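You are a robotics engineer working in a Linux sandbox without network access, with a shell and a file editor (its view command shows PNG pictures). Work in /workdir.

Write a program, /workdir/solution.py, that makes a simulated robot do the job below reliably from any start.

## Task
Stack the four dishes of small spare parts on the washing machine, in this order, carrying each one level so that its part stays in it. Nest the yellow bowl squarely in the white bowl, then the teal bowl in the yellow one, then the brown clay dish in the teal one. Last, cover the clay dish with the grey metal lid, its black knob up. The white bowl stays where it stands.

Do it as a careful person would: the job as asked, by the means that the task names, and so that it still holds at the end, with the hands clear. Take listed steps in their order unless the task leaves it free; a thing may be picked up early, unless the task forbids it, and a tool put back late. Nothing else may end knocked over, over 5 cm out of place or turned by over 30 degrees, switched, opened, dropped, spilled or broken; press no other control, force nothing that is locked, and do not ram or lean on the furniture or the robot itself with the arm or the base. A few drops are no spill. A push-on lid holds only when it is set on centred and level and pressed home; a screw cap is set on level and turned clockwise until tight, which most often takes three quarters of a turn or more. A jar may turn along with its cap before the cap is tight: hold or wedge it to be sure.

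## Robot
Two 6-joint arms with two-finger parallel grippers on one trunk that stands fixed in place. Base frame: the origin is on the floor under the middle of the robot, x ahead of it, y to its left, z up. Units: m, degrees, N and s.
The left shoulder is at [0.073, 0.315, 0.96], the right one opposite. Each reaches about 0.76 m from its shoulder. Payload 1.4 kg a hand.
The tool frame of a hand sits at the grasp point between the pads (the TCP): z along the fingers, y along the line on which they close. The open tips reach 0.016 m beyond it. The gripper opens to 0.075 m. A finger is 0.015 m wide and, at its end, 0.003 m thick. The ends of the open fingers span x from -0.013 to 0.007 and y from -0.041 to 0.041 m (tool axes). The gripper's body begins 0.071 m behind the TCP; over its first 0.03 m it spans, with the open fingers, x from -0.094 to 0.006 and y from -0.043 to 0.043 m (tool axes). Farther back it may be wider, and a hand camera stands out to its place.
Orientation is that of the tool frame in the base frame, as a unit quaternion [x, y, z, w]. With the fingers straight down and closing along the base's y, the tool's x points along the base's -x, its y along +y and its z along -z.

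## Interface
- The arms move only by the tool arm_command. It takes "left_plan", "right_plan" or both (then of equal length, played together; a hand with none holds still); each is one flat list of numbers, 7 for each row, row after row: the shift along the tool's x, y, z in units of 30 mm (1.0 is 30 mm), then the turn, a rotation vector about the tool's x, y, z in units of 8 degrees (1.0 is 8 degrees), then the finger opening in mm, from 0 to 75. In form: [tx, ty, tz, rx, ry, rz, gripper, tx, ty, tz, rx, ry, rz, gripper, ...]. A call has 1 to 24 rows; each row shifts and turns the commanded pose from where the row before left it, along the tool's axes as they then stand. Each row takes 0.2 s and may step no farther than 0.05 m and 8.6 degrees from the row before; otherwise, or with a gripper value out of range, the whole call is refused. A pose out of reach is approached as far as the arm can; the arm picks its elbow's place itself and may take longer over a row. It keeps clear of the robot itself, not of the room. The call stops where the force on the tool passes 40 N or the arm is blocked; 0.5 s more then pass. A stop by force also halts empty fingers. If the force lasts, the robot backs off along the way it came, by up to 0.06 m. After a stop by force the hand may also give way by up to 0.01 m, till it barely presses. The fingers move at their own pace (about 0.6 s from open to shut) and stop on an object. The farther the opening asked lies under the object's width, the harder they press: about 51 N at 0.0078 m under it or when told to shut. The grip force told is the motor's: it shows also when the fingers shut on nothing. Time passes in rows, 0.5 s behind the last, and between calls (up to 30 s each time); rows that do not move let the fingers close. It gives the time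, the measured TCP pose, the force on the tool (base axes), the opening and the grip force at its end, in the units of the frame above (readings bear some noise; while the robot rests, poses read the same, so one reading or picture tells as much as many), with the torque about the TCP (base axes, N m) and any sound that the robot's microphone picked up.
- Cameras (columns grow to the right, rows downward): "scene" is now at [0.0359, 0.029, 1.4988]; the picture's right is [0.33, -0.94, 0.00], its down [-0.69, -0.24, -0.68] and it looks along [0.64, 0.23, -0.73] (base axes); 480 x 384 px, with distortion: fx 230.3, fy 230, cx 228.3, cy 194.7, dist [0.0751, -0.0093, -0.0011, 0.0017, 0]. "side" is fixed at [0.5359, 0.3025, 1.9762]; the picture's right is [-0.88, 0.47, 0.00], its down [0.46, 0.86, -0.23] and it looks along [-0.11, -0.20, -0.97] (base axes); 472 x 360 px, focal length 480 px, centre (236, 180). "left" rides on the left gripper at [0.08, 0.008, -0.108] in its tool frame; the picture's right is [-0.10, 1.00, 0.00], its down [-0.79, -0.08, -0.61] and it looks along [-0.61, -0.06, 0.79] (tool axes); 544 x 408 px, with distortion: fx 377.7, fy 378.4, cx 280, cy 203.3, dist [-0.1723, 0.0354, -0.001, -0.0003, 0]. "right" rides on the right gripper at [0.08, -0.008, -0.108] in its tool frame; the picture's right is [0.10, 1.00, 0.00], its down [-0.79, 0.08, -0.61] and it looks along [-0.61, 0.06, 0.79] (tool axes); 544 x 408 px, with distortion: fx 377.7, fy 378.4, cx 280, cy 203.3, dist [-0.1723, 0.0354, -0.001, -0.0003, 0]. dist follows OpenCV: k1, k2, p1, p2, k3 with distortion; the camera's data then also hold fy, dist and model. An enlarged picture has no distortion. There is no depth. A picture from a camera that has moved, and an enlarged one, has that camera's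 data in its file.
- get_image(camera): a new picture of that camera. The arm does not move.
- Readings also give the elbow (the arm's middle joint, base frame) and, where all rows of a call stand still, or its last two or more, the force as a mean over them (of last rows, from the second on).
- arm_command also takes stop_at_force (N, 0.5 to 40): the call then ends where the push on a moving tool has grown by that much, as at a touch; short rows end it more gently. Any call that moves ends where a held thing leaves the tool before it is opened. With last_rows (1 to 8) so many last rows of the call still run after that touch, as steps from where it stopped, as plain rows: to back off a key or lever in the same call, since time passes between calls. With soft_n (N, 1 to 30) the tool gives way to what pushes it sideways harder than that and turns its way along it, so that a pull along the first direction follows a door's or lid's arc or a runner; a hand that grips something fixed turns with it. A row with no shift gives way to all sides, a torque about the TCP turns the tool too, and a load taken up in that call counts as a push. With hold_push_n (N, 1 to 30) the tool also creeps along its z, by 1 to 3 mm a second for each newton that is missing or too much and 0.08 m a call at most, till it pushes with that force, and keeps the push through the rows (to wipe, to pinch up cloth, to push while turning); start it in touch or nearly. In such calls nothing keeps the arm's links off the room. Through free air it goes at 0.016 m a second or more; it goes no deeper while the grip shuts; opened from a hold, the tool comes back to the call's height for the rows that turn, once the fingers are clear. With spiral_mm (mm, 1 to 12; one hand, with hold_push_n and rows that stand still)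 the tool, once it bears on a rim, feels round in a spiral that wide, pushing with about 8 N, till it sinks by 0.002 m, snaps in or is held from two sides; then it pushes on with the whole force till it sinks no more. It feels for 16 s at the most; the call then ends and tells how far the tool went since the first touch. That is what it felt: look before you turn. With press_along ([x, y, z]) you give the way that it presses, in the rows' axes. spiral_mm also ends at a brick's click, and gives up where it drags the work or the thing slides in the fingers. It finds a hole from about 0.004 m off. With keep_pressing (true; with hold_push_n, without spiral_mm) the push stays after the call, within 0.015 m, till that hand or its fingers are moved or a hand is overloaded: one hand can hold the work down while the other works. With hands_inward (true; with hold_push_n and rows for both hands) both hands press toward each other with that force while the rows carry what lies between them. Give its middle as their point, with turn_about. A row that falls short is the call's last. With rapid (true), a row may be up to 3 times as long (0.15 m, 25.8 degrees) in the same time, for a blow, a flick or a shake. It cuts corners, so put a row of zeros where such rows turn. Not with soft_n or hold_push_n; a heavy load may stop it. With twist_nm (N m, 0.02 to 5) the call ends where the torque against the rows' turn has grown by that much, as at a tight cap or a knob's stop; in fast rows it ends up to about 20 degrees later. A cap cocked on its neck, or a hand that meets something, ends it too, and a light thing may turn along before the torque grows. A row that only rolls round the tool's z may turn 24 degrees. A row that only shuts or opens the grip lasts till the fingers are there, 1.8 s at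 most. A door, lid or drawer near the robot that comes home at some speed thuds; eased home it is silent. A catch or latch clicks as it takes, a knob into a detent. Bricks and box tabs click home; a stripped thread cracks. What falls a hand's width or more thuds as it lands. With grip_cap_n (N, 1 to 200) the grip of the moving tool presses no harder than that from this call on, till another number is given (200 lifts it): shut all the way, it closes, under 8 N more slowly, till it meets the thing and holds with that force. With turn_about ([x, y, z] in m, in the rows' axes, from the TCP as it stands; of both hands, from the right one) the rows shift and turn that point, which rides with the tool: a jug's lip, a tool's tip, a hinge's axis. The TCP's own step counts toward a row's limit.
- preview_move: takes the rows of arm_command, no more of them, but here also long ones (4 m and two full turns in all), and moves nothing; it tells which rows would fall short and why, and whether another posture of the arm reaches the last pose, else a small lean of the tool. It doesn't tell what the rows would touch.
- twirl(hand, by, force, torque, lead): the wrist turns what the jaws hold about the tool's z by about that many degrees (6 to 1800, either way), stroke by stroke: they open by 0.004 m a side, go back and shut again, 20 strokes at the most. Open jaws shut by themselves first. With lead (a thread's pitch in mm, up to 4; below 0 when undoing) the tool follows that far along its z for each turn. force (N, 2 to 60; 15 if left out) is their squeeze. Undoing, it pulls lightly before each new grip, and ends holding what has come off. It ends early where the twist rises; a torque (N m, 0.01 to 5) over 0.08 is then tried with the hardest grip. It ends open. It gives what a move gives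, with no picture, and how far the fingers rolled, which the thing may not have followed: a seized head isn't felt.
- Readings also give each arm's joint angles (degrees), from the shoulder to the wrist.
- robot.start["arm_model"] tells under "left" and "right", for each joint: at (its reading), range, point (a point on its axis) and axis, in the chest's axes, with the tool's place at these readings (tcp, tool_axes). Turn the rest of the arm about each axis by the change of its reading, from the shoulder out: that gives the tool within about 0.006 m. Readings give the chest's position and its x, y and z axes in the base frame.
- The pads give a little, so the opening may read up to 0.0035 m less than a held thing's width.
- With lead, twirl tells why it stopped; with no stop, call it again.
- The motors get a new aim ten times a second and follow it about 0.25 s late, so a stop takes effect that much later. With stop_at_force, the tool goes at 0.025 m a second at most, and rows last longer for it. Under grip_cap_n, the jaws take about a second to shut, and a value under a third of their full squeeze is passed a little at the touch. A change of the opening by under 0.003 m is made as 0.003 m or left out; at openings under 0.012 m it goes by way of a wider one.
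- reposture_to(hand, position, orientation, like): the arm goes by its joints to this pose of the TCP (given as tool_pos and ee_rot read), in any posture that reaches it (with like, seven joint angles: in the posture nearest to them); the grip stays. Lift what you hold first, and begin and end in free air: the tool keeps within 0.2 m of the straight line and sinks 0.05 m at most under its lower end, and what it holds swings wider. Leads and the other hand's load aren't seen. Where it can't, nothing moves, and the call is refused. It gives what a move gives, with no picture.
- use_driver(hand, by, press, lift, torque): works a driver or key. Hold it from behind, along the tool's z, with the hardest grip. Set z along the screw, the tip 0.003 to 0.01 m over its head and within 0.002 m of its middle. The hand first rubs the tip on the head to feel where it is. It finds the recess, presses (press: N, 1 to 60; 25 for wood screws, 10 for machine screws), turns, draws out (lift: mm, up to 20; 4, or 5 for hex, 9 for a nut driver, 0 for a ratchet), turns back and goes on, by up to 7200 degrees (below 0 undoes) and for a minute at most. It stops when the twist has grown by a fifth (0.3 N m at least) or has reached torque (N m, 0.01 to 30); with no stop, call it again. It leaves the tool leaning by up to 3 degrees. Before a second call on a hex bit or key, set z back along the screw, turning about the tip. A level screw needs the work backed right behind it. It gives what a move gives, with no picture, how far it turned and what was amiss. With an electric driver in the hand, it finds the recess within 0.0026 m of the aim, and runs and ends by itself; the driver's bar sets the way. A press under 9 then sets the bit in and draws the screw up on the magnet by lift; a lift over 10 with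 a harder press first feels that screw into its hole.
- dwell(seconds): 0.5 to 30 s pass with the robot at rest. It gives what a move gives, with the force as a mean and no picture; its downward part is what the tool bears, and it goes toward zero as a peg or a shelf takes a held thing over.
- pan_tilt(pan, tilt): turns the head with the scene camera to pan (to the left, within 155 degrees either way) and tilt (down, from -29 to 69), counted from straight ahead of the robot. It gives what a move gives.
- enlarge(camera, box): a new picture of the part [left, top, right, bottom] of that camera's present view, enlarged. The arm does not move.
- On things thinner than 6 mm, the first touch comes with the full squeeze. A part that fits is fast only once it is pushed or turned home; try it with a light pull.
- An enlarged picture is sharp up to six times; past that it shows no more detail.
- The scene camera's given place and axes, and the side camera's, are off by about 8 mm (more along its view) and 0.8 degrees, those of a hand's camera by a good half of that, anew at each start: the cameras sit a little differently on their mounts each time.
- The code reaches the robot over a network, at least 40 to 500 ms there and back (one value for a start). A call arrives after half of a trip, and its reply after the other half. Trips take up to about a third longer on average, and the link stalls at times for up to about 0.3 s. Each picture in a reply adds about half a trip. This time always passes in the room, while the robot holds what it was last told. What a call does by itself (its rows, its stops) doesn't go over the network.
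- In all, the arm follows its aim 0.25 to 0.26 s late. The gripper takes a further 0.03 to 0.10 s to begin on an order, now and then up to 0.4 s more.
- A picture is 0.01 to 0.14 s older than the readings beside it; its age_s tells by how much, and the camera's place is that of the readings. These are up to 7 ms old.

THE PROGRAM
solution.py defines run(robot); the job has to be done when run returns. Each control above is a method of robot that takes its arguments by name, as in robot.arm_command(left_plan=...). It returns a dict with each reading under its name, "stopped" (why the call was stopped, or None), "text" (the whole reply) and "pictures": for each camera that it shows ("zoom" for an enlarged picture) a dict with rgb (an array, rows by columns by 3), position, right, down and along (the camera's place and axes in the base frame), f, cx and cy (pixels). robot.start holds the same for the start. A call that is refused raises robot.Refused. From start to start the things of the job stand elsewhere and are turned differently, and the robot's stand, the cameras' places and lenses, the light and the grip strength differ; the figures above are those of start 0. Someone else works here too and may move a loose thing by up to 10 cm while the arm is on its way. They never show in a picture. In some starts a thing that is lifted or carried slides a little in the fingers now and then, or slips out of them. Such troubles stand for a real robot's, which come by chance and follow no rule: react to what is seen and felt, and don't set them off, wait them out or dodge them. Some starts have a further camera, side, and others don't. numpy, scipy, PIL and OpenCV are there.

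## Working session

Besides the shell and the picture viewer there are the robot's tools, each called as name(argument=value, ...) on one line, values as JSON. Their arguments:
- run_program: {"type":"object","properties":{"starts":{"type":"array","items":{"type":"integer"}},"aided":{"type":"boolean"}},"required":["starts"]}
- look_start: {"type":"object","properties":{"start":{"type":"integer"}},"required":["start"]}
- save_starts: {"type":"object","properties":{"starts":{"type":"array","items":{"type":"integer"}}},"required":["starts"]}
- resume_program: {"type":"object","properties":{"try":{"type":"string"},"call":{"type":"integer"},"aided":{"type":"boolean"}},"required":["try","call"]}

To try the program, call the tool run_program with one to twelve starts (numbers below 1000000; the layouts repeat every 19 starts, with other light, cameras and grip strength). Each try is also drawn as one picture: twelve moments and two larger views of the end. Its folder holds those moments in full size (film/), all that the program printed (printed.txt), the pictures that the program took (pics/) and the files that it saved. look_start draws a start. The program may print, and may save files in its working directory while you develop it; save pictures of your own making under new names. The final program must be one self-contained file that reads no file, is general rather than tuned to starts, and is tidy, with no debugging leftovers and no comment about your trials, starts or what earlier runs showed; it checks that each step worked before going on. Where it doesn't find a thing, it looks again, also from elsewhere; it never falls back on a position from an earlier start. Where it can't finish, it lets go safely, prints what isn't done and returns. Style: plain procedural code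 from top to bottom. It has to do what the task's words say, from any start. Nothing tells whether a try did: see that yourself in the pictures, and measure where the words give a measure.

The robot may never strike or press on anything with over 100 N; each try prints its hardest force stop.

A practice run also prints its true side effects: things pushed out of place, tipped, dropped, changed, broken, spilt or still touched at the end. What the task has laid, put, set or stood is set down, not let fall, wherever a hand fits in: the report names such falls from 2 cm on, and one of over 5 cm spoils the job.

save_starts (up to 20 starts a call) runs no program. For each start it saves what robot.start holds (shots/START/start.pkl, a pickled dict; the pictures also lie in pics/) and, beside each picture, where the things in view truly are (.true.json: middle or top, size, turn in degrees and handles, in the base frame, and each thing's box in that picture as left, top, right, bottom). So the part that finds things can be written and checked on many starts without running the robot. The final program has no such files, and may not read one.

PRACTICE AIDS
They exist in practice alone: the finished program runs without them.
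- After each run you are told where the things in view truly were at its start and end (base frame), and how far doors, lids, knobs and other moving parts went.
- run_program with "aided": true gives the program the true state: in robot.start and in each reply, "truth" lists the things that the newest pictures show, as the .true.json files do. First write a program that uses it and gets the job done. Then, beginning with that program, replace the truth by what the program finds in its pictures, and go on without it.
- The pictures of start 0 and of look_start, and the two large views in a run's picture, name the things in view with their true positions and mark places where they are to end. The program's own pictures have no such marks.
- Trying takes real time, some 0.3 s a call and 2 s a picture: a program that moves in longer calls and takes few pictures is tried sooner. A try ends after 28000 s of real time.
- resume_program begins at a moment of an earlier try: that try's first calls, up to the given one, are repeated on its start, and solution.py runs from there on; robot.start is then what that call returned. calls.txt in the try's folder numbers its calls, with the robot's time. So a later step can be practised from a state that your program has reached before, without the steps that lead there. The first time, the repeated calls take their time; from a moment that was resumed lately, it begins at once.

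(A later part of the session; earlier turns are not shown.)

View /workdir/pics/scenes0.png

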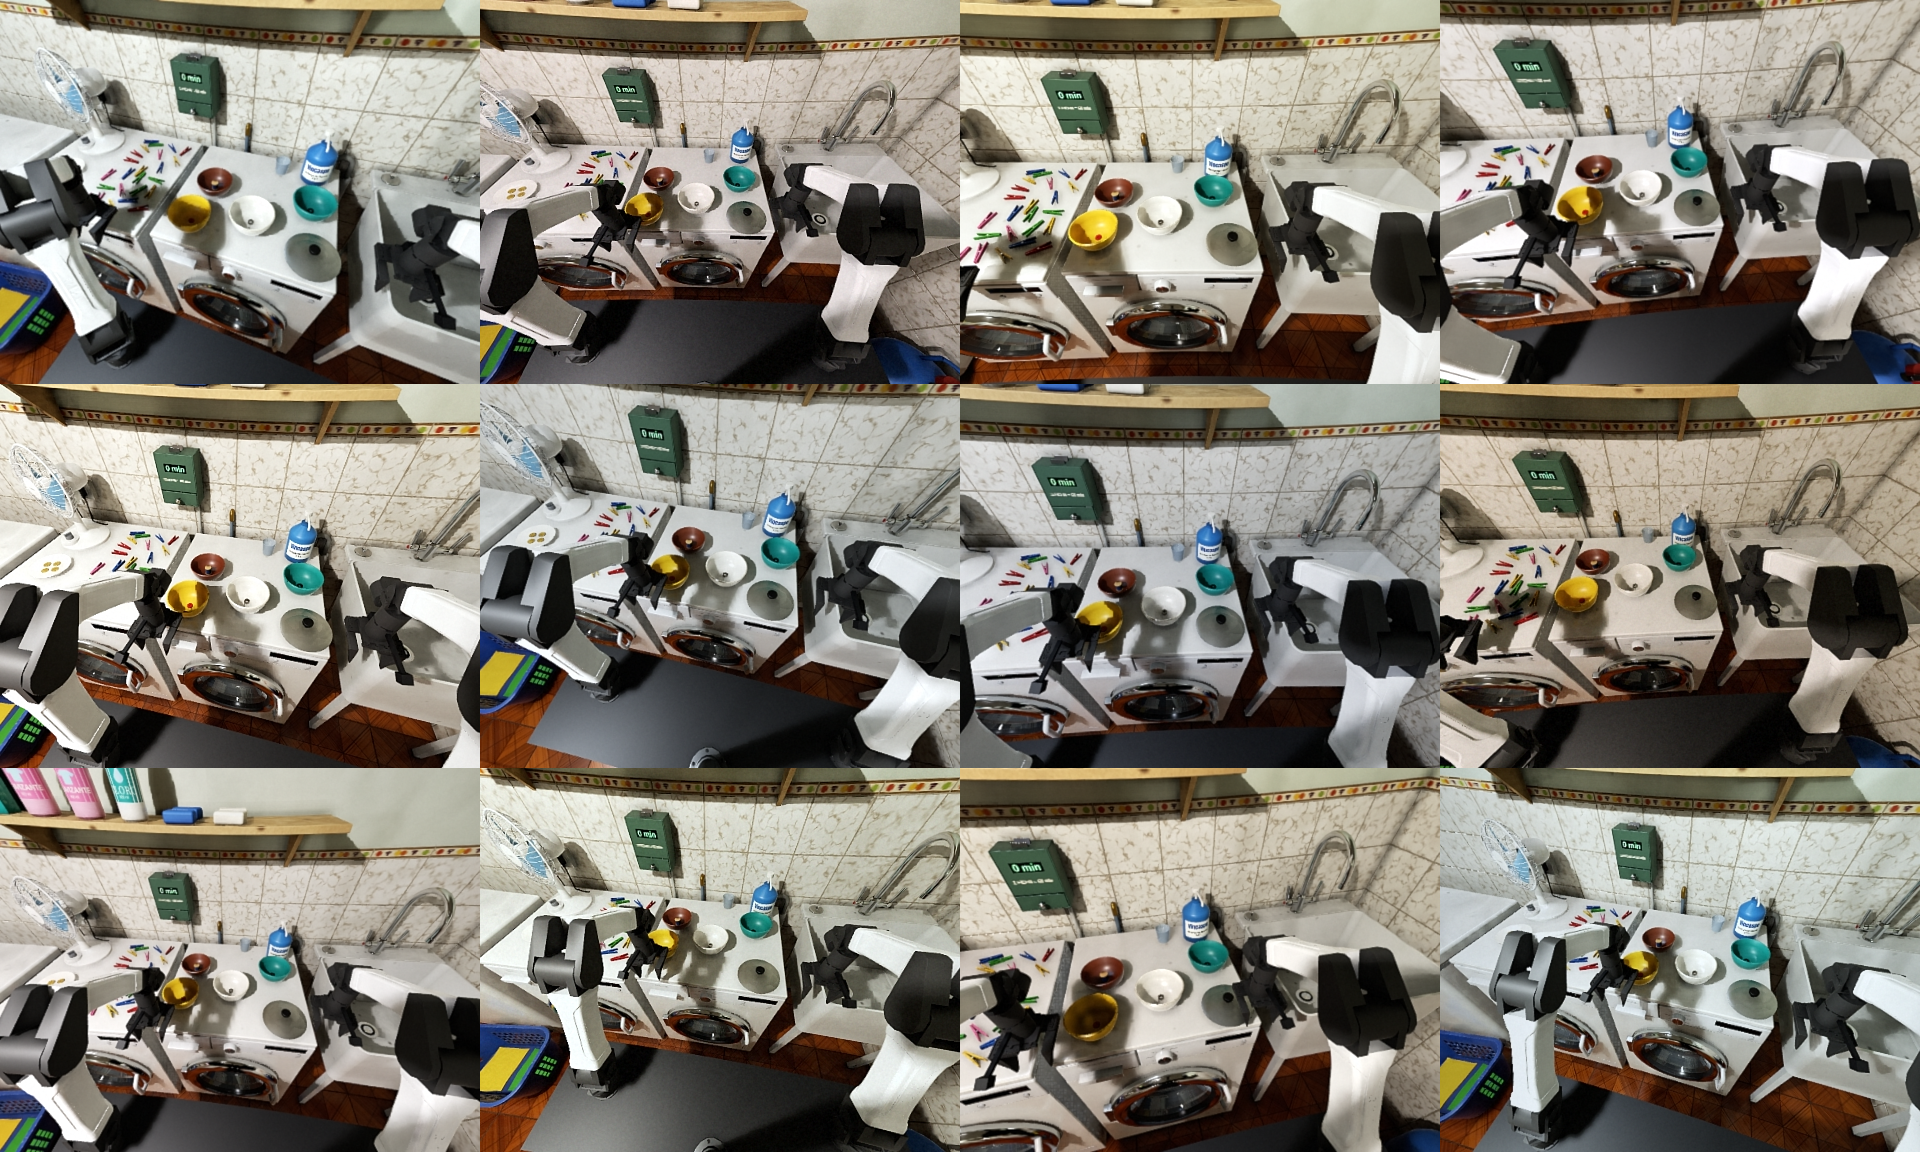

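```bash
cd /workdir; cat > solution.py <<'E'
import numpy as np
def run(robot):
    s=robot.start
    for t in s['truth']:
        if 'bowl' in t['name'] or 'lid' in t['name']: print(t)
    for box in ([160,185,220,240],[190,155,250,205],[222,185,282,240],[285,175,345,230],[275,225,350,290],[150,120,360,300]):
        r=robot.enlarge(camera='scene',box=box)
        print({k:(v if k!='rgb' else v.shape) for k,v in r['pictures']['zoom'].items()})
    for box in ([225,235,315,320],[150,265,240,350],[155,170,245,255],[80,120,165,200],[145,85,235,170]):
        r=robot.enlarge(camera='side',box=box)
    print(r.keys()); print(r['text'])
    r=robot.arm_command(left_plan=[0,0,-1,0,0,0,75]*5,right_plan=[0,0,-1,0,0,0,75]*5)
    print(r.keys()); print(r['text']); print(r['pictures'].keys())
    r=robot.preview_move(left_plan=[-15,0,0,0,0,0,75])
    print(r)
    r=robot.dwell(seconds=0.5)
    print(r['text'])
E
```

```text
(no output)
```

run_program(starts=[0], aided=true)

```text
start 0: the program ran to its end; ended at 4 s after 14 calls; force stops 0; side effects: none; picture: runs/002_start0/film.png
truly, at the start (base frame, m): plastic bowl middle [0.45, 0.314, 0.883], turned 90.0 degrees; breakfast bowl top [0.51, 0.114, 0.855], turned 90.0 degrees; plastic bowl middle [0.63, -0.076, 0.883], turned 90.0 degrees; mill bowl top [0.45, 0.314, 0.855], turned 90.0 degrees; clay bowl middle [0.63, 0.294, 0.878], turned 90.0 degrees; fruit bowl top [0.63, -0.076, 0.855], turned 90.0 degrees; pot lid middle [0.45, -0.096, 0.873], turned 90.0 degrees; tumble dryer power button middle [0.334, 0.62, 0.76], slid to -0.0 (shut 0.0, open 0.002); tumble dryer start button middle [0.334, 0.515, 0.76], slid to -0.0 (shut 0.0, open 0.002); clothes peg middle [0.416, 0.624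, 0.855], turned 53.0 degrees; arm of a yellow peg middle [0.426, 0.619, 0.855], turned to -0.0 degrees (shut 0.0, open 22.0); clothes peg middle [0.433, 0.52, 0.855], turned 121.0 degrees; arm of a red peg middle [0.441, 0.527, 0.855], turned to -0.0 degrees (shut 0.0, open 22.0); clothes peg middle [0.456, 0.58, 0.855], turned 113.0 degrees; arm of a blue peg middle [0.465, 0.586, 0.855], turned to -0.0 degrees (shut 0.0, open 22.0); arm of a pink peg middle [0.415, 0.732, 0.855], turned to -0.0 degrees (shut 0.0, open 22.0)
truly, at the end (base frame, m): plastic bowl middle [0.45, 0.314, 0.883], turned 90.0 degrees; breakfast bowl top [0.51, 0.114, 0.855], turned 90.0 degrees; plastic bowl middle [0.63, -0.076, 0.883], turned 90.0 degrees; mill bowl top [0.45, 0.314, 0.855], turned 90.0 degrees; clay bowl middle [0.63, 0.294, 0.878], turned 90.0 degrees; fruit bowl top [0.63, -0.076, 0.855], turned 90.0 degrees; pot lid middle [0.45, -0.096, 0.873], turned 90.0 degrees; clothes peg middle [0.416, 0.624, 0.855], turned 53.0 degrees; arm of a yellow peg middle [0.426, 0.619, 0.855], turned to -0.0 degrees (shut 0.0, open 22.0); clothes peg middle [0.433, 0.52, 0.855], turned 121.0 degrees; arm of a red peg middle [0.441, 0.527, 0.855], turned to -0.0 degrees (shut 0.0, open 22.0); clothes peg middle [0.456, 0.58, 0.855], turned 113.0 degrees; clothes peg middle [0.431, 0.685, 0.855], turned -164.0 degrees; arm of a pink peg middle [0.426, 0.695, 0.855], turned to -0.0 degrees (shut 0.0, open 22.0); arm of a blue peg middle [0.465, 0.586, 0.855], turned to -0.0 degrees (shut 0.0, open 22.0); tumble dryer power button middle [0.334, 0.62, 0.76], slid to -0.0 (shut 0.0, open 0.002)
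truly, parts that move: tumble dryer power button slides from 0 (shut) to 2 (open) mm: -0 at the start, -0 to -0 on the way, -0 at the end; tumble dryer start button slides from 0 (shut) to 2 (open) mm: -0 at the start, -0 to -0 on the way, -0 at the end; arm of a yellow peg turns from 0 (shut) to 22 (open) degrees: -0 at the start, -0 to -0 on the way, -0 at the end; arm of a red peg turns from 0 (shut) to 22 (open) degrees: -0 at the start, -0 to -0 on the way, -0 at the end; arm of a blue peg turns from 0 (shut) to 22 (open) degrees: -0 at the start, -0 to -0 on the way, -0 at the end; arm of a pink peg turns from 0 (shut) to 22 (open) degrees: -0 at the start, -0 to -0 on the way, -0 at the end
0.45, -0.096, 0.873], 'size': [0.166, 0.166, 0.046], 'yaw': 90.0, 'tilt': 0, 'foot_top_z': [0.85, 0.896], 'handles': [[0.45, -0.096, 0.89]]}, {'name': 'clothes peg', 'centre': [0.416, 0.624, 0.855], 'size': [0.072, 0.01, 0.011], 'yaw': 53.0, 'tilt': 0, 'foot_top_z': [0.85, 0.861]}, {'name': 'arm of a yellow peg', 'centre': [0.426, 0.619, 0.855], 'moves': 'turns', 'axis': [0.0, 0.0, -1.0], 'pivot': [0.42, 0.621, 0.855], 'now': -0.0, 'shut_open': [0.0, 22.0]}, {'name': 'clothes peg', 'centre': [0.433, 0.52, 0.855], 'size': [0.072, 0.01, 0.011], 'yaw': 121.0, 'tilt': 0, 'foot_top_z': [0.85, 0.861]}, {'name': 'arm of a red peg', 'centre': [0.441, 0.527, 0.855], 'moves': 'turns', 'axis': [0.0, 0.0, -1.0], 'pivot': [0.437, 0.523, 0.855], 'now': -0.0, 'shut_open': [0.0, 22.0]}, {'name': 'clothes peg', 'centre': [0.456, 0.58, 0.855], 'size': [0.072, 0.01, 0.011], 'yaw': 113.0, 'tilt': 0, 'foot_top_z': [0.85, 0.861]}, {'name': 'arm of a blue peg', 'centre': [0.465, 0.586, 0.855], 'moves': 'turns', 'axis': [0.0, 0.0, -1.0], 'pivot': [0.461, 0.582, 0.855], 'now': -0.0, 'shut_open': [0.0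, 22.0]}, {'name': 'tumble dryer power button', 'centre': [0.334, 0.62, 0.76], 'handles': [[0.332, 0.62, 0.76]], 'moves': 'slides', 'axis': [1.0, 0.0, 0.0], 'now': -0.0, 'shut_open': [0.0, 0.002]}, {'name': 'arm of a pink peg', 'centre': [0.415, 0.732, 0.855], 'moves': 'turns', 'axis': [0.0, 0.0, -1.0], 'pivot': [0.414, 0.738, 0.855], 'now': -0.0, 'shut_open': [0.0, 22.0]}, {'name': 'tumble dryer start button', 'centre': [0.334, 0.515, 0.76], 'handles': [[0.332, 0.515, 0.76]], 'moves': 'slides', 'axis': [1.0, 0.0, 0.0], 'now': -0.0, 'shut_open': [0.0, 0.002]}], 'pictures': {}}
time_s: 3.7
left_tool_pos: [0.2659, 0.584, 1.0123]
left_ee_rot: [-0.002, 1.0, 0.006, 0.0]
left_wrist_force: [-1.7, -3.3, -2.6]
left_mean force: [-2.0, -2.87, -2.22]
left_moment: [0.04, -0.01, -0.03]
left_grip_width: 0.0749
left_finger_force: 0.1
left_joint angles: [-48.5, 24.5, 0.0, 67.3, 87.7, 90.5, -48.3]
left_elbow: [0.1459, 0.3969, 1.1999]
right_tool_pos: [0.3943, -0.2978, 1.0057]
right_ee_rot: [-0.005, 1.0, 0.003, -0.006]
right_wrist_force: [-1.8, 0.1, -1.2]
right_mean force: [-1.35, 0.22, -1.07]
right_moment: [0.0, -0.01, -0.01]
right_grip_width: 0.0749
right_finger_force: 0.1
right_joint angles: [0.2, 25.4, 0.0, 67.6, 87.7, 89.6, -0.4]
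right_elbow: [0.1931, -0.2989, 1.1979]
chest position: [-0.0001, -0.0001, 0.96]
chest axes: [[1.0, 0.0, 0.0], [0.0, 1.0, 0.0], [0.0, 0.0, 1.0]]
head pan, tilt: [19.5, 46.9]
```

```bash
cd /workdir; ls runs/* runs/002_start0/pics; cat runs/002_start0/calls.txt; cut -c1-700 runs/002_start0/printed.txt | head -60; cat > mont.py <<'E'
import sys
from PIL import Image
out=sys.argv[1]; cols=int(sys.argv[2]); fs=sys.argv[3:]
ims=[Image.open(f).convert('RGB') for f in fs]
w=max(i.width for i in ims); h=max(i.height for i in ims)
W=Image.new('RGB',(w*cols,h*((len(ims)+cols-1)//cols)))
for i,im in enumerate(ims): W.paste(im,(w*(i%cols),h*(i//cols)))
W.save(out); print(W.size)
E
python3 mont.py pics/m.png 3 $(ls runs/002_start0/pics/*zoom*.png)
```

```text
runs/002_start0:
calls.txt
film
film.png
pics
printed.txt
solution.py

runs/002_start0/pics:
000_left.json
000_left.png
000_right.json
000_right.png
000_scene.json
000_scene.png
000_side.json
000_side.png
001_zoom.json
001_zoom.png
002_zoom.json
002_zoom.png
003_zoom.json
003_zoom.png
004_zoom.json
004_zoom.png
005_zoom.json
005_zoom.png
006_zoom.json
006_zoom.png
007_zoom.json
007_zoom.png
008_zoom.json
008_zoom.png
009_zoom.json
009_zoom.png
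010_zoom.json
010_zoom.png
011_zoom.json
011_zoom.png
1 0.1 s enlarge
2 0.2 s enlarge
3 0.2 s enlarge
4 0.3 s enlarge
5 0.4 s enlarge
6 0.5 s enlarge
7 0.6 s enlarge
8 0.7 s enlarge
9 0.8 s enlarge
10 0.9 s enlarge
11 1.0 s enlarge
12 2.6 s arm_command
13 2.6 s preview_move
14 3.7 s dwell
{'name': 'plastic bowl', 'centre': [0.45, 0.314, 0.883], 'size': [0.14, 0.133, 0.066], 'yaw': 90.0, 'tilt': 0, 'foot_top_z': [0.85, 0.916]}
{'name': 'breakfast bowl', 'top': [0.51, 0.114, 0.855], 'size': [0.065, 0.065], 'yaw': 90.0}
{'name': 'plastic bowl', 'centre': [0.63, -0.076, 0.883], 'size': [0.14, 0.133, 0.066], 'yaw': 90.0, 'tilt': 0, 'foot_top_z': [0.85, 0.916]}
{'name': 'mill bowl', 'top': [0.45, 0.314, 0.855], 'size': [0.061, 0.061], 'yaw': 90.0}
{'name': 'clay bowl', 'centre': [0.63, 0.294, 0.878], 'size': [0.14, 0.14, 0.056], 'yaw': 90.0, 'tilt': 0, 'foot_top_z': [0.85, 0.906]}
{'name': 'fruit bowl', 'top': [0.63, -0.076, 0.855], 'size': [0.061, 0.061], 'yaw': 90.0}
{'name': 'pot lid', 'centre': [0.45, -0.096, 0.873], 'size': [0.166, 0.166, 0.046], 'yaw': 90.0, 'tilt': 0, 'foot_top_z': [0.85, 0.896], 'handles': [[0.45, -0.096, 0.89]]}
{'position': array([0.0359, 0.029 , 1.4988]), 'right': array([ 0.3338, -0.9426,  0.    ]), 'down': array([-0.6881, -0.2437, -0.6835]), 'along': array([ 0.6443,  0.2282, -0.7299]), 'f': 1608.2, 'cx': 506.2, 'cy': 67.9, 'age_s': 0.022, 'rgb': (384, 480, 3)}
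{'position': array([0.0359, 0.029 , 1.4988]), 'right': array([ 0.3338, -0.9426,  0.    ]), 'down': array([-0.6881, -0.2437, -0.6835]), 'along': array([ 0.6443,  0.2282, -0.7299]), 'f': 1770.1, 'cx': 303.6, 'cy': 304.8, 'age_s': 0.023, 'rgb': (384, 480, 3)}
{'position': array([0.0359, 0.029 , 1.4988]), 'right': array([ 0.3338, -0.9426,  0.    ]), 'down': array([-0.6881, -0.2437, -0.6835]), 'along': array([ 0.6443,  0.2282, -0.7299]), 'f': 1608.2, 'cx': 75.3, 'cy': 67.9, 'age_s': 0.046, 'rgb': (384, 480, 3)}
{'position': array([0.0359, 0.029 , 1.4988]), 'right': array([ 0.3338, -0.9426,  0.    ]), 'down': array([-0.6881, -0.2437, -0.6835]), 'along': array([ 0.6443,  0.2282, -0.7299]), 'f': 1617.4, 'cx': -359.5, 'cy': 137.3, 'age_s': 0.037, 'rgb': (384, 480, 3)}
{'position': array([0.0359, 0.029 , 1.4988]), 'right': array([ 0.3338, -0.9426,  0.    ]), 'down': array([-0.6881, -0.2437, -0.6835]), 'along': array([ 0.6443,  0.2282, -0.7299]), 'f': 1374.6, 'cx': -252.4, 'cy': -177.8, 'age_s': 0.027, 'rgb': (384, 480, 3)}
{'position': array([0.0359, 0.029 , 1.4988]), 'right': array([ 0.3338, -0.9426,  0.    ]), 'down': array([-0.6881, -0.2437, -0.6835]), 'along': array([ 0.6443,  0.2282, -0.7299]), 'f': 496.8, 'cx': 185.3, 'cy': 159.7, 'age_s': 0.05, 'rgb': (384, 480, 3)}
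dict_keys(['stopped', 'text', '4.24 times; it has an f, cx and cy of its own', 'truth', 'pictures'])
4.24 times; it has an f, cx and cy of its own
dict_keys(['stopped', 'text', 'time_s', 'left_tool_pos', 'left_ee_rot', 'left_wrist_force', 'left_moment', 'left_grip_width', 'left_finger_force', 'left_joint angles', 'left_elbow', 'left hand out of reach, approached as far as the arm can', 'right_tool_pos', 'right_ee_rot', 'right_wrist_force', 'right_moment', 'right_grip_width', 'right_finger_force', 'right_joint angles', 'right_elbow', 'right hand out of reach, approached as far as the arm can', "left joints allow a turn about the tool's z of", "right joints allow a turn about the tool's z of", 'chest position', 'chest axes', 'head pan, tilt', 'truth', 'pictures'])
time_s: 2.6
left_tool_pos: [0.2658, 0.584, 1.0122]
left_ee_rot: [-0.002, 1.0, 0.005, 0.0]
left_wrist_force: [-3.5, -4.1, -3.0]
left_moment: [0.02, -0.02, -0.01]
left_grip_width: 0.0749
left_finger_force: 0.1
left_joint angles: [-48.5, 24.5, 0.0, 67.3, 87.7, 90.5, -48.3]
left_elbow: [0.1459, 0.3969, 1.1999]
left hand out of reach, approached as far as the arm can: row 5 (row 5: joint 4 at its end (1 is at the shoulder); short by 0.024 m and 0.0 degrees)
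right_tool_pos: [0.3943, -0.2979, 1.0058]
right_ee_rot: [-0.005, 1.0, 0.003, -0.005]
right_wrist_force: [-0.5, 1.0, -0.3]
right_moment: [0.0, 0.02, -0.03]
right_grip_width: 0.0749
right_finger_force: 0.0
right_joint angles: [0.2, 25.4, 0.0, 67.6, 87.7, 89.6, -0.4]
right_elbow: [0.1931, -0.2989, 1.1979]
right hand out of reach, approached as far as the arm can: row 5 (row 5: joint 4 at its end (1 is at the shoulder); short by 0.028 m and 0.0 degrees)
left joints allow a turn about the tool's z of: [70.0, -10.0]
right joints allow a turn about the tool's z of: [120.0, -120.0]
chest position: [-0.0001, -0.0001, 0.96]
chest axes: [[1.0, 0.0, 0.0], [0.0, 1.0, 0.0], [0.0, 0.0, 1.0]]
head pan, tilt: [19.5, 46.9]
dict_keys([])
{'stopped': None, 'text': 'left hand would fall short: row 1 (row 1: joint 4 at its end (1 is at the shoulder); short by 0.441 m and 0.0 degrees; no clear posture reaches the last pose from here)', 'left hand would fall short': 'row 1 (row 1: joint 4 at its end (1 is at the shoulder); short by 0.441 m and 0.0 degrees; no clear posture reaches the last pose from here)', 'truth': [{'name': 'plastic bowl', 'centre': [0.45, 0.314, 0.883], 'size': [0.14, 0.133, 0.066], 'yaw': 90.0, 'tilt': 0, 'foot_top_z': [0.85, 0.916]}, {'name': 'breakfast bowl', 'top': [0.51, 0.114, 0.855], 'size': [0.065, 0.065], 'yaw': 90.0}, {'name': 'plastic bowl', 'centre': [0.63, -0.076, 0.883], 'size': [0.14, 0.133, 0.0
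time_s: 3.7
left_tool_pos: [0.2659, 0.584, 1.0123]
left_ee_rot: [-0.002, 1.0, 0.006, 0.0]
left_wrist_force: [-1.7, -3.3, -2.6]
left_mean force: [-2.0, -2.87, -2.22]
left_moment: [0.04, -0.01, -0.03]
left_grip_width: 0.0749
left_finger_force: 0.1
left_joint angles: [-48.5, 24.5, 0.0, 67.3, 87.7, 90.5, -48.3]
left_elbow: [0.1459, 0.3969, 1.1999]
right_tool_pos: [0.3943, -0.2978, 1.0057]
right_ee_rot: [-0.005, 1.0, 0.003, -0.006]
right_wrist_force: [-1.8, 0.1, -1.2]
right_mean force: [-1.35, 0.22, -1.07]
right_moment: [0.0, -0.01, -0.01]
right_grip_width: 0.0749
right_finger_force: 0.1
right_joint angles: [0.2, 25.4, 0.0, 67.6, 87.7, 89.6, -0.4]
(1440, 1536)
```

View /workdir/pics/m.png

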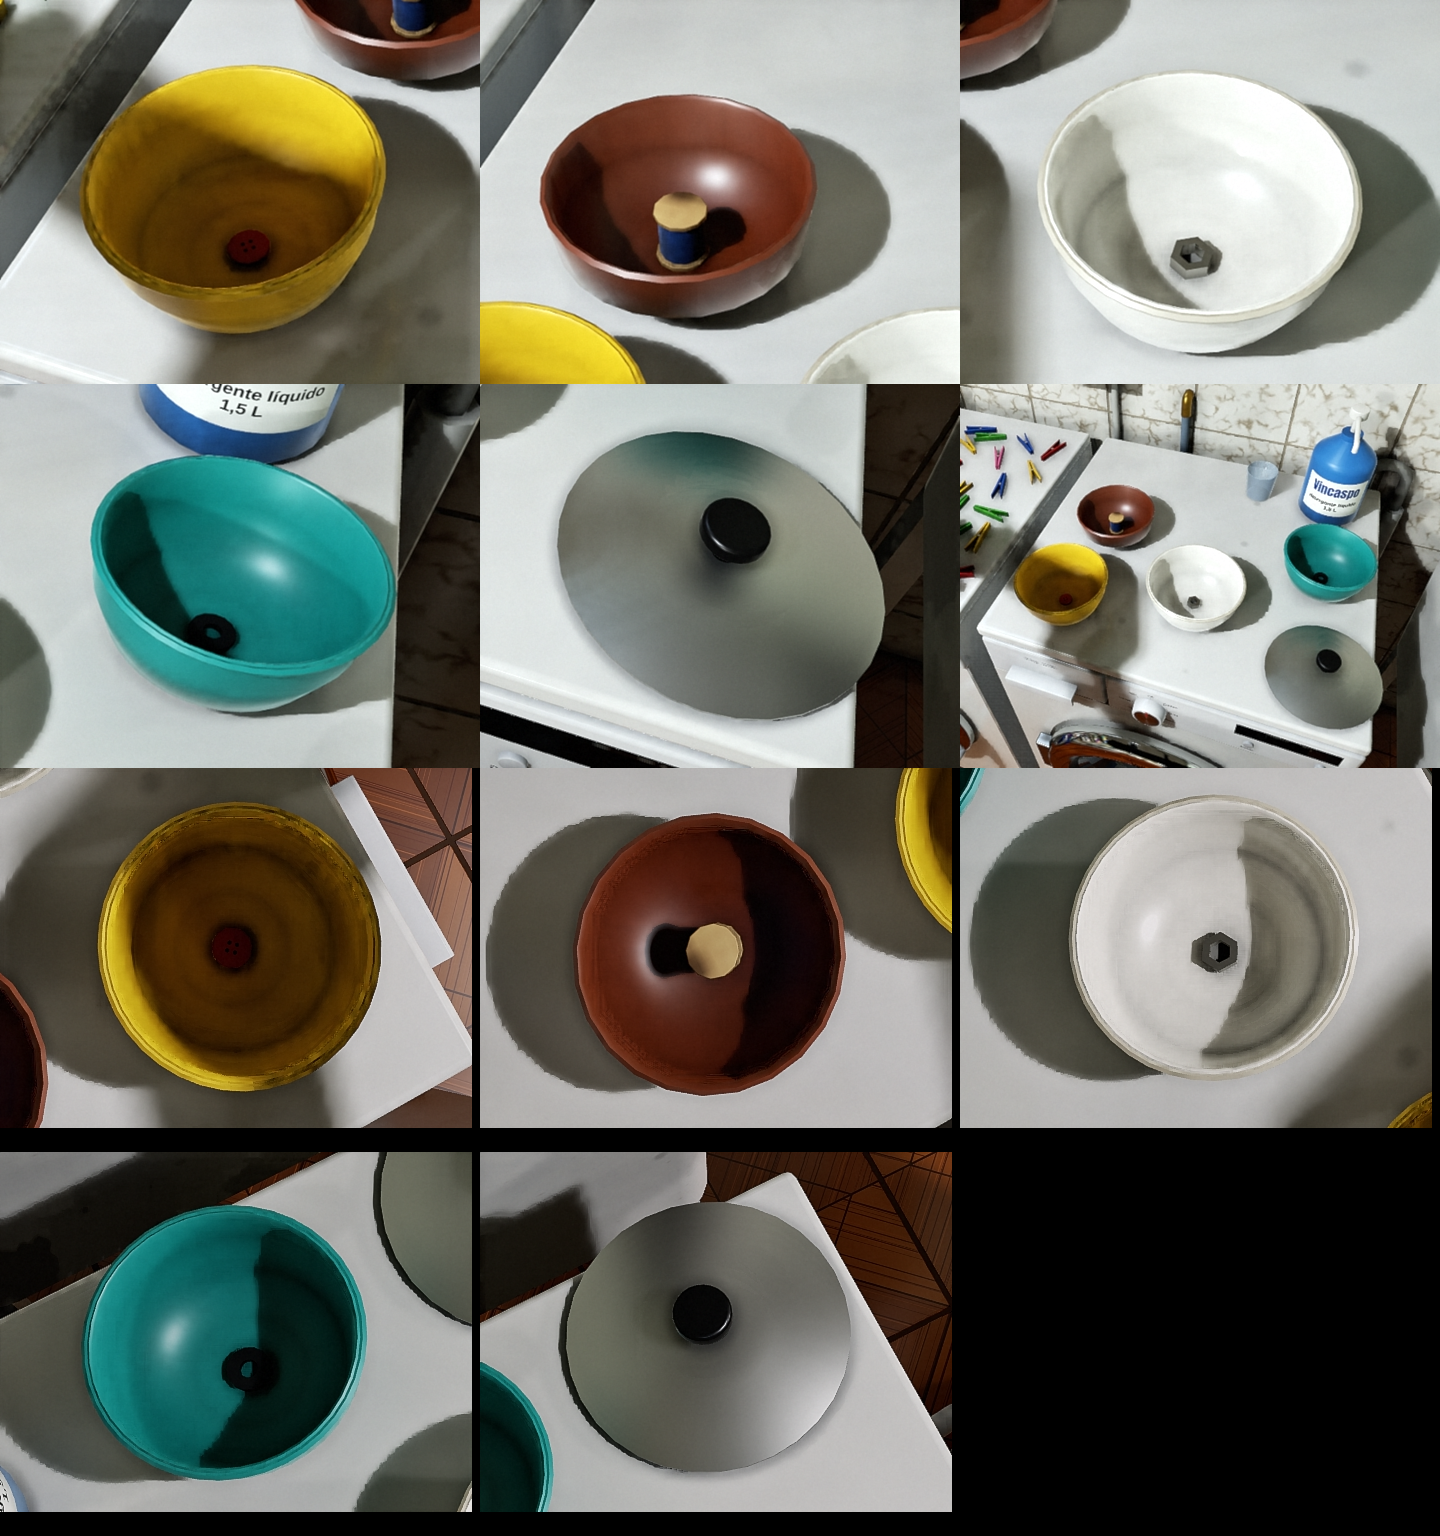

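```bash
cd /workdir; mkdir -p dev; cat > dev/kin0.py <<'E'
import pickle,numpy as np
from scipy.spatial.transform import Rotation as Rot
np.set_printoptions(precision=4,suppress=True)
def fk(m,q):
    R=np.eye(3);t=np.zeros(3);pts=[];ax=[]
    for i in range(7):
        a=np.array(m['axis'][i]);p=np.array(m['point'][i])
        pts.append(R@p+t);ax.append(R@a)
        if not a.any(): continue
        Ri=Rot.from_rotvec(a/np.linalg.norm(a)*np.radians(q[i]-m['at'][i])).as_matrix()
        t=t+R@(p-Ri@p);R=R@Ri
    return R@np.array(m['tcp'])+t,R@np.array(m['tool_axes']).T,np.array(pts),np.array(ax)
for s in (0,5,9):
  st=pickle.load(open(f'shots/{s}/start.pkl','rb'))
  for h in ('left','right'):
    m=st['arm_model'][h]
    p,R,pts,ax=fk(m,[0,0,0,90,0,90,0])
    print(s,h,p);print(R);print(np.c_[pts,ax])
E
python3 dev/kin0.py | head -48
```

```text
0 left [0.5653 0.3    0.28  ]
[[-0.0002  0.0001  1.    ]
 [ 0.      1.     -0.0001]
 [-1.      0.     -0.0001]]
[[ 0.06    0.3    -0.0409  0.      0.     -1.    ]
 [ 0.08    0.3    -0.      0.      1.      0.    ]
 [ 0.08    0.3     0.      0.      0.      0.    ]
 [ 0.08    0.3     0.264   0.      1.     -0.    ]
 [ 0.325   0.3     0.324   0.      1.     -0.    ]
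 [ 0.399   0.3     0.3634  0.0002  0.0001  1.    ]
 [ 0.4343  0.3     0.324  -1.      0.0001  0.0001]]
0 right [ 0.5653 -0.2999  0.28  ]
[[-0.     -0.0002  1.    ]
 [ 0.0001  1.      0.0002]
 [-1.      0.0001 -0.0001]]
[[ 0.06   -0.3    -0.0409  0.      0.      1.    ]
 [ 0.08   -0.3     0.     -0.0001  1.      0.    ]
 [ 0.08   -0.3     0.      0.      0.      0.    ]
 [ 0.0799 -0.3     0.264  -0.0001  1.     -0.    ]
 [ 0.325  -0.3     0.324  -0.0001  1.     -0.    ]
 [ 0.399  -0.3     0.3635 -0.0001 -0.     -1.    ]
 [ 0.4343 -0.3     0.3239  1.      0.0002 -0.0001]]
5 left [0.5653 0.3001 0.28  ]
[[-0.0002 -0.0002  1.    ]
 [-0.0001  1.      0.0002]
 [-1.     -0.0001 -0.0002]]
[[ 0.06    0.3    -0.0409  0.      0.     -1.    ]
 [ 0.08    0.3     0.     -0.0001  1.      0.    ]
 [ 0.08    0.3     0.      0.      0.      0.    ]
 [ 0.08    0.2999  0.264  -0.0001  1.     -0.    ]
 [ 0.325   0.3     0.324  -0.0001  1.     -0.    ]
 [ 0.399   0.3     0.3636  0.0001  0.      1.    ]
 [ 0.4343  0.3     0.324  -1.     -0.0002  0.0002]]
5 right [ 0.5653 -0.3     0.2799]
[[-0.0001  0.0001  1.    ]
 [-0.0001  1.     -0.0001]
 [-1.     -0.     -0.0001]]
[[ 0.06   -0.3    -0.0409  0.      0.      1.    ]
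 [ 0.08   -0.3     0.      0.0001  1.      0.    ]
 [ 0.08   -0.3     0.      0.      0.      0.    ]
 [ 0.08   -0.3     0.264   0.0001  1.      0.    ]
 [ 0.325  -0.3     0.324   0.0001  1.      0.    ]
 [ 0.399  -0.3     0.3634 -0.      0.     -1.    ]
 [ 0.4343 -0.3001  0.324   1.     -0.0001 -0.0001]]
9 left [0.5653 0.3    0.28  ]
[[-0.     -0.0001  1.    ]
 [-0.0001  1.      0.0001]
 [-1.     -0.0001 -0.    ]]
```

```bash
cd /workdir; cat > dev/kin.py <<'E'
import numpy as np
from scipy.spatial.transform import Rotation as Rot
np.set_printoptions(precision=4,suppress=True,linewidth=160)
SIDE={'left':1,'right':-1}
LF=np.hypot(.245,.06); AF=np.arctan2(.06,.245)
def ik(hand,p,R):
    """returns q (6, deg) and slack in m"""
    x,z=R[:,0],R[:,2]
    w=p-.1663*z-.044*x-np.array([.06,.3*SIDE[hand],.96])
    psi=np.arctan2(w[1],w[0])
    A=Rot.from_euler('z',-psi).as_matrix()@R
    yaw=np.arcsin(np.clip(A[1,2],-1,1)); th=np.arctan2(-A[2,2],A[0,2])
    B=(Rot.from_euler('y',th)*Rot.from_euler('z',yaw)).as_matrix().T@A
    roll=np.arctan2(B[2,1],B[1,1])
    r=np.hypot(w[0],w[1])-.02-.074*np.cos(th); h=w[2]+.074*np.sin(th)
    d=np.hypot(r,h)
    c=np.clip((d*d-.264**2-LF**2)/(2*.264*LF),-1,1); bend=np.arccos(c)
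    q2=np.arctan2(r,h)-np.arctan2(LF*np.sin(bend),.264+LF*np.cos(bend))
    q3=bend+AF
    q4=th-q2-(q3-np.pi/2)
    return np.degrees([psi,q2,q3,q4,yaw,roll]),.264+LF-d
def grasp_R(az,lean,tilt,flip):
    """az: direction from bowl centre to the grasp point. lean: wall angle. tilt about closing axis"""
    az,lean,tilt=np.radians([az,lean,tilt])
    rad=np.array([np.cos(az),np.sin(az),0]); up=np.array([0,0,1.])
    z=-up*np.cos(lean)-rad*np.sin(lean); y=flip*(rad*np.cos(lean)-up*np.sin(lean)); x=np.cross(y,z)
    return np.c_[x,y,z]@Rot.from_euler('y',-tilt).as_matrix(),rad
if __name__=='__main__':
    print(ik('right',np.array([0.394, -0.2974, 0.8849]),Rot.from_quat([-0.005, 1.0, 0.003, -0.006]).as_matrix()))
    print(ik('left',np.array([0.2665, 0.5866, 0.8878]),Rot.from_quat([-0.002, 1.0, 0.006, 0.0]).as_matrix()))
    # max bowl-centre distance from joint-1 axis for each grasp
    for zt in (0.90,1.02):
      print('tcp z',zt)
      for lean in (15,):
        for tilt in (-45,-30,-15,0,15,30,40,50):
            row=[]
            for az in range(60,301,15):
                R,rad=grasp_R(az,lean,tilt,1)
                best=0
                for D in np.arange(.4,.85,.005):
                    p=np.array([.06+D,-.3,zt])+.066*rad
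                    q,s=ik('right',p,R)
                    if s>.01 and abs(q[3])<85 and abs(q[4])<85 and abs(q[5])<114: best=D
                row.append(best)
            print(lean,'%3d'%tilt,' '.join('%3d'%(v*1000) for v in row))
      print('      ',' '.join('%3d'%a for a in range(60,301,15)))
E
python3 dev/kin.py
```

```text
(array([ 0.3097, 26.7603, 93.366 , 60.5611,  0.344 , -0.2653]), np.float64(0.11956493288918063))
(array([48.6639, 26.0677, 93.5825, 59.8345,  0.4551, 48.4368]), np.float64(0.12018948311095246))
tcp z 0.9
15 -45   0   0   0   0   0   0   0 470 575 645 610   0   0   0   0   0   0
15 -30   0   0   0   0   0   0 455 540 600 645 600   0   0   0   0   0   0
15 -15   0   0   0   0 415 475 530 575 610 640   0   0   0   0   0   0   0
15   0   0   0 425 465 500 540 570 600 620 630   0   0   0   0   0   0   0
15  15 430 460 495 530 565 590 610 620 620 610   0   0   0   0   0   0   0
15  30 485 525 565 600 625 645 650 640 615   0   0   0   0   0   0   0   0
15  40 525 570 610 645 665 675 670 645 610   0   0   0   0   0   0   0   0
15  50 565 615 655 685 700 705 690 650 595   0   0   0   0   0   0   0   0
        60  75  90 105 120 135 150 165 180 195 210 225 240 255 270 285 300
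tcp z 1.02
15 -45   0   0   0   0   0   0   0   0 490 605 610   0   0   0   0   0   0
15 -30   0   0   0   0   0   0   0   0 535 595 600   0   0   0   0   0   0
15 -15   0   0   0   0   0   0   0 485 550 585   0   0   0   0   0   0   0
15   0   0   0   0   0   0 440 495 535 555 565   0   0   0   0   0   0   0
15  15   0   0 410 465 500 525 550 560 555 520   0   0   0   0   0   0   0
15  30 410 460 500 540 565 585 590 575 540   0   0   0   0   0   0   0   0
15  40 460 510 555 590 610 620 615 590 520   0   0   0   0   0   0   0   0
15  50 510 565 605 635 655 655 640 595   0   0   0   0   0   0   0   0   0
        60  75  90 105 120 135 150 165 180 195 210 225 240 255 270 285 300
```

```bash
cd /workdir; cat > dev/lib0.py <<'E'
import numpy as np, pickle
from scipy.spatial.transform import Rotation as Rot
np.set_printoptions(precision=4,suppress=True,linewidth=160)
SIDE={'left':1,'right':-1}
LF=np.hypot(.245,.06); AF=np.arctan2(.06,.245)
def rot(ax,deg): return Rot.from_euler(ax,deg,degrees=True).as_matrix()
def T(p,R):
    M=np.eye(4);M[:3,:3]=R;M[:3,3]=p;return M
def ik(hand,M):
    p,R=M[:3,3],M[:3,:3]
    x,z=R[:,0],R[:,2]
    w=p-.1663*z-.044*x-np.array([.06,.3*SIDE[hand],.96])
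    psi=np.arctan2(w[1],w[0])
    A=Rot.from_euler('z',-psi).as_matrix()@R
    yaw=np.arcsin(np.clip(A[1,2],-1,1)); th=np.arctan2(-A[2,2],A[0,2])
    B=(Rot.from_euler('y',th)*Rot.from_euler('z',yaw)).as_matrix().T@A
    roll=np.arctan2(B[2,1],B[1,1])
    r=np.hypot(w[0],w[1])-.02-.074*np.cos(th); h=w[2]+.074*np.sin(th)
    d=np.hypot(r,h)
    c=np.clip((d*d-.264**2-LF**2)/(2*.264*LF),-1,1); bend=np.arccos(c)
    q2=np.arctan2(r,h)-np.arctan2(LF*np.sin(bend),.264+LF*np.cos(bend))
    q3=bend+AF
    q4=th-q2-(q3-np.pi/2)
    return np.degrees([psi,q2,q3,q4,yaw,roll]),.264+LF-d
def fk(hand,q):
    M=T([.06,.3*SIDE[hand],.96],rot('z',q[0]))@T([.02,0,0],rot('y',q[1]))@T([0,0,.264],rot('y',q[2]-90))@T([.245,0,.06],rot('y',q[3]))@T([.074,0,0],rot('z',q[4])@rot('x',q[5]))
    return M@T([.1663,0,-.044],rot('y',90))
def grasp_R(az,lean,tilt,flip):
    az,lean,tilt=np.radians([az,lean,tilt])
    rad=np.array([np.cos(az),np.sin(az),0]); up=np.array([0,0,1.])
    z=-up*np.cos(lean)-rad*np.sin(lean); y=flip*(rad*np.cos(lean)-up*np.sin(lean)); x=np.cross(y,z)
    return np.c_[x,y,z]@Rot.from_euler('y',-tilt).as_matrix(),rad
class S: pass
st=S(); st.log=[]
def meas(r,h): return T(r[h+'_tool_pos'],Rot.from_quat(r[h+'_ee_rot']).as_matrix())
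def init(robot):
    st.robot=robot; st.last=robot.start
    st.cmd={h:meas(robot.start,h) for h in SIDE}; st.grip={h:75 for h in SIDE}
def diff(A,B):
    return (B[:3,3]-A[:3,3])*1000, np.degrees(Rot.from_matrix(B[:3,:3]@A[:3,:3].T).as_rotvec())
def follow(hand,poses,grip=None,**kw):
    if grip is not None: st.grip[hand]=grip
    rows=[];cur=st.cmd[hand]
    for P in poses:
        D=np.linalg.inv(cur)@P
        rows.append(list(D[:3,3]/.03)+list(np.degrees(Rot.from_matrix(D[:3,:3]).as_rotvec())/8)+[st.grip[hand]]);cur=P
    for i in range(0,len(rows),24):
        r=st.robot.arm_command(**{hand+'_plan':[float(v) for row in rows[i:i+24] for v in row]},**kw)
        st.last=r
        if r['stopped']: print('STOPPED',r['stopped'])
        for k in r:
            if 'reach' in k or 'sound' in k or 'heard' in k: print(k,r[k])
    st.cmd[hand]=cur
    return r
def line(A,B,step=.025,ang=6):
    rv=Rot.from_matrix(B[:3,:3]@A[:3,:3].T).as_rotvec()
    n=int(np.ceil(max(np.linalg.norm(B[:3,3]-A[:3,3])/step,np.degrees(np.linalg.norm(rv))/ang,1)))
    return [T(A[:3,3]+(B[:3,3]-A[:3,3])*s,Rot.from_rotvec(rv*s).as_matrix()@A[:3,:3]) for s in np.arange(1,n+1)/n]
def move(hand,B,step=.025,**kw):
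    return follow(hand,line(st.cmd[hand],B,step),**kw)
def jmove(hand,B,**kw):
    a,b=ik(hand,st.cmd[hand])[0],ik(hand,B)[0]
    for n in range(1,200):
        ps=[fk(hand,a+(b-a)*i/n) for i in range(n+1)]
        if all(np.linalg.norm(d[0])<35 and np.linalg.norm(d[1])<7.5 for d in map(diff,ps,ps[1:])): break
    return follow(hand,ps[1:],**kw)
def shifted(M,d): return T(M[:3,3]+d,M[:3,:3])
def rep(hand,tag=''):
    r=st.last;d=diff(st.cmd[hand],meas(r,hand))
    print(tag,hand,'t',r['time_s'],'err mm',d[0].round(1),'deg',d[1].round(1),'F',r[hand+'_wrist_force'],'w',r[hand+'_grip_width'],r[hand+'_finger_force'],'q',r[hand+'_joint angles'])
def snap(cam,tag,box=None):
    r=st.robot.get_image(camera=cam) if box is None else st.robot.enlarge(camera=cam,box=[int(b) for b in box])
    pic=list(r['pictures'].values())[0]
    st.log.append(dict(tag=tag,cam=cam,pic=pic,last={k:v for k,v in st.last.items() if k!='pictures'},truth=r.get('truth')))
    return r
def dump(): pickle.dump(st.log,open('log.pkl','wb'))
def project(pic,P):
    d=np.atleast_2d(P)-pic['position']
    x,y,z=d@pic['right'],d@pic['down'],d@pic['along']
    x,y=x/z,y/z
    if 'dist' in pic:
        k1,k2,p1,p2,k3=pic['dist'];r2=x*x+y*y;g=1+r2*(k1+r2*(k2+r2*k3))
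        x,y=x*g+2*p1*x*y+p2*(r2+2*x*x),y*g+p1*(r2+2*y*y)+2*p2*x*y
    return np.c_[pic['f']*x+pic['cx'],pic.get('fy',pic['f'])*y+pic['cy']]
def zoom_at(cam,tag,P,half):
    pic=st.robot.start['pictures'][cam];u,v=project(pic,P)[0];s=half*pic['f']/((P-pic['position'])@pic['along'])
    H,W=pic['rgb'].shape[:2]
    return snap(cam,tag,[max(0,u-s*1.25),max(0,v-s),min(W,u+s*1.25),min(H,v+s)])
def truth(r):
    o={}
    for t in r['truth']:
        if t['name']=='breakfast bowl': o['white']=np.array(t['top'][:2]+[.85])
        if t['name']=='mill bowl': o['yellow']=np.array(t['top'][:2]+[.85])
        if t['name']=='fruit bowl': o['teal']=np.array(t['top'][:2]+[.85])
        if t['name']=='clay bowl': o['clay']=np.array(t['centre'][:2]+[.85])
        if t['name']=='pot lid': o['lid']=np.array(t['centre'][:2]+[.85])
    return o
def heading(hand,p): return np.degrees(np.arctan2(p[1]-.3*SIDE[hand],p[0]-.06))
def park(hand): return fk(hand,[35*SIDE[hand],5,80,60,0,0])
E
cat > dev/e1.py <<'E'
def run(robot):
    init(robot);o=truth(robot.start)
    print(park('left'),park('right'))
    for h in SIDE:
        move(h,shifted(st.cmd[h],[0,0,.1]));rep(h,'up')
        jmove(h,park(h));rep(h,'park')
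        follow(h,[st.cmd[h]]*2);rep(h,'still')
        follow(h,[st.cmd[h]]*2);rep(h,'still')
    snap('scene','parked')
    for n in o: zoom_at('scene','z_'+n,o[n]+[0,0,.04],.11)
    for h,n,az in (('left','yellow',225),('left','clay',225),('right','teal',135),('left','white',135)):
        c=o[n]+[0,0,.066]
        R,rad=grasp_R(heading(h,c)+az,12,40,1 if az<180 else -1)
        G=T(c+rad*.066-[0,0,.01],R)
        for k,P in enumerate((T(c-R[:,2]*.12+[0,0,.02],R),T(G[:3,3]-R[:,2]*.10,R),T(G[:3,3]-R[:,2]*.05,R))):
            print(ik(h,P))
            (jmove if k==0 else move)(h,P);rep(h,n+str(k))
            snap(h,n+str(k))
        zoom_at('scene','hand_'+n,st.cmd[h][:3,3]-R[:,2]*.07,.2)
        zoom_at('side','hand_'+n,st.cmd[h][:3,3]-R[:,2]*.07,.2)
        move(h,shifted(st.cmd[h],-R[:,2]*.07+[0,0,.02]))
        jmove(h,park(h))
    dump()
E
cat dev/lib0.py dev/e1.py > solution.py; python3 -c "
exec(open('dev/lib0.py').read())
print(ik('left',fk('left',[10,20,70,40,15,30])))
print(park('left'))"
```

```text
(array([10., 20., 70., 40., 15., 30.]), np.float64(0.06090032488004121))
[[-0.671  -0.5736  0.4698  0.3743]
 [-0.4698  0.8192  0.329   0.52  ]
 [-0.5736  0.     -0.8192  1.082 ]
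 [ 0.      0.      0.      1.    ]]
```

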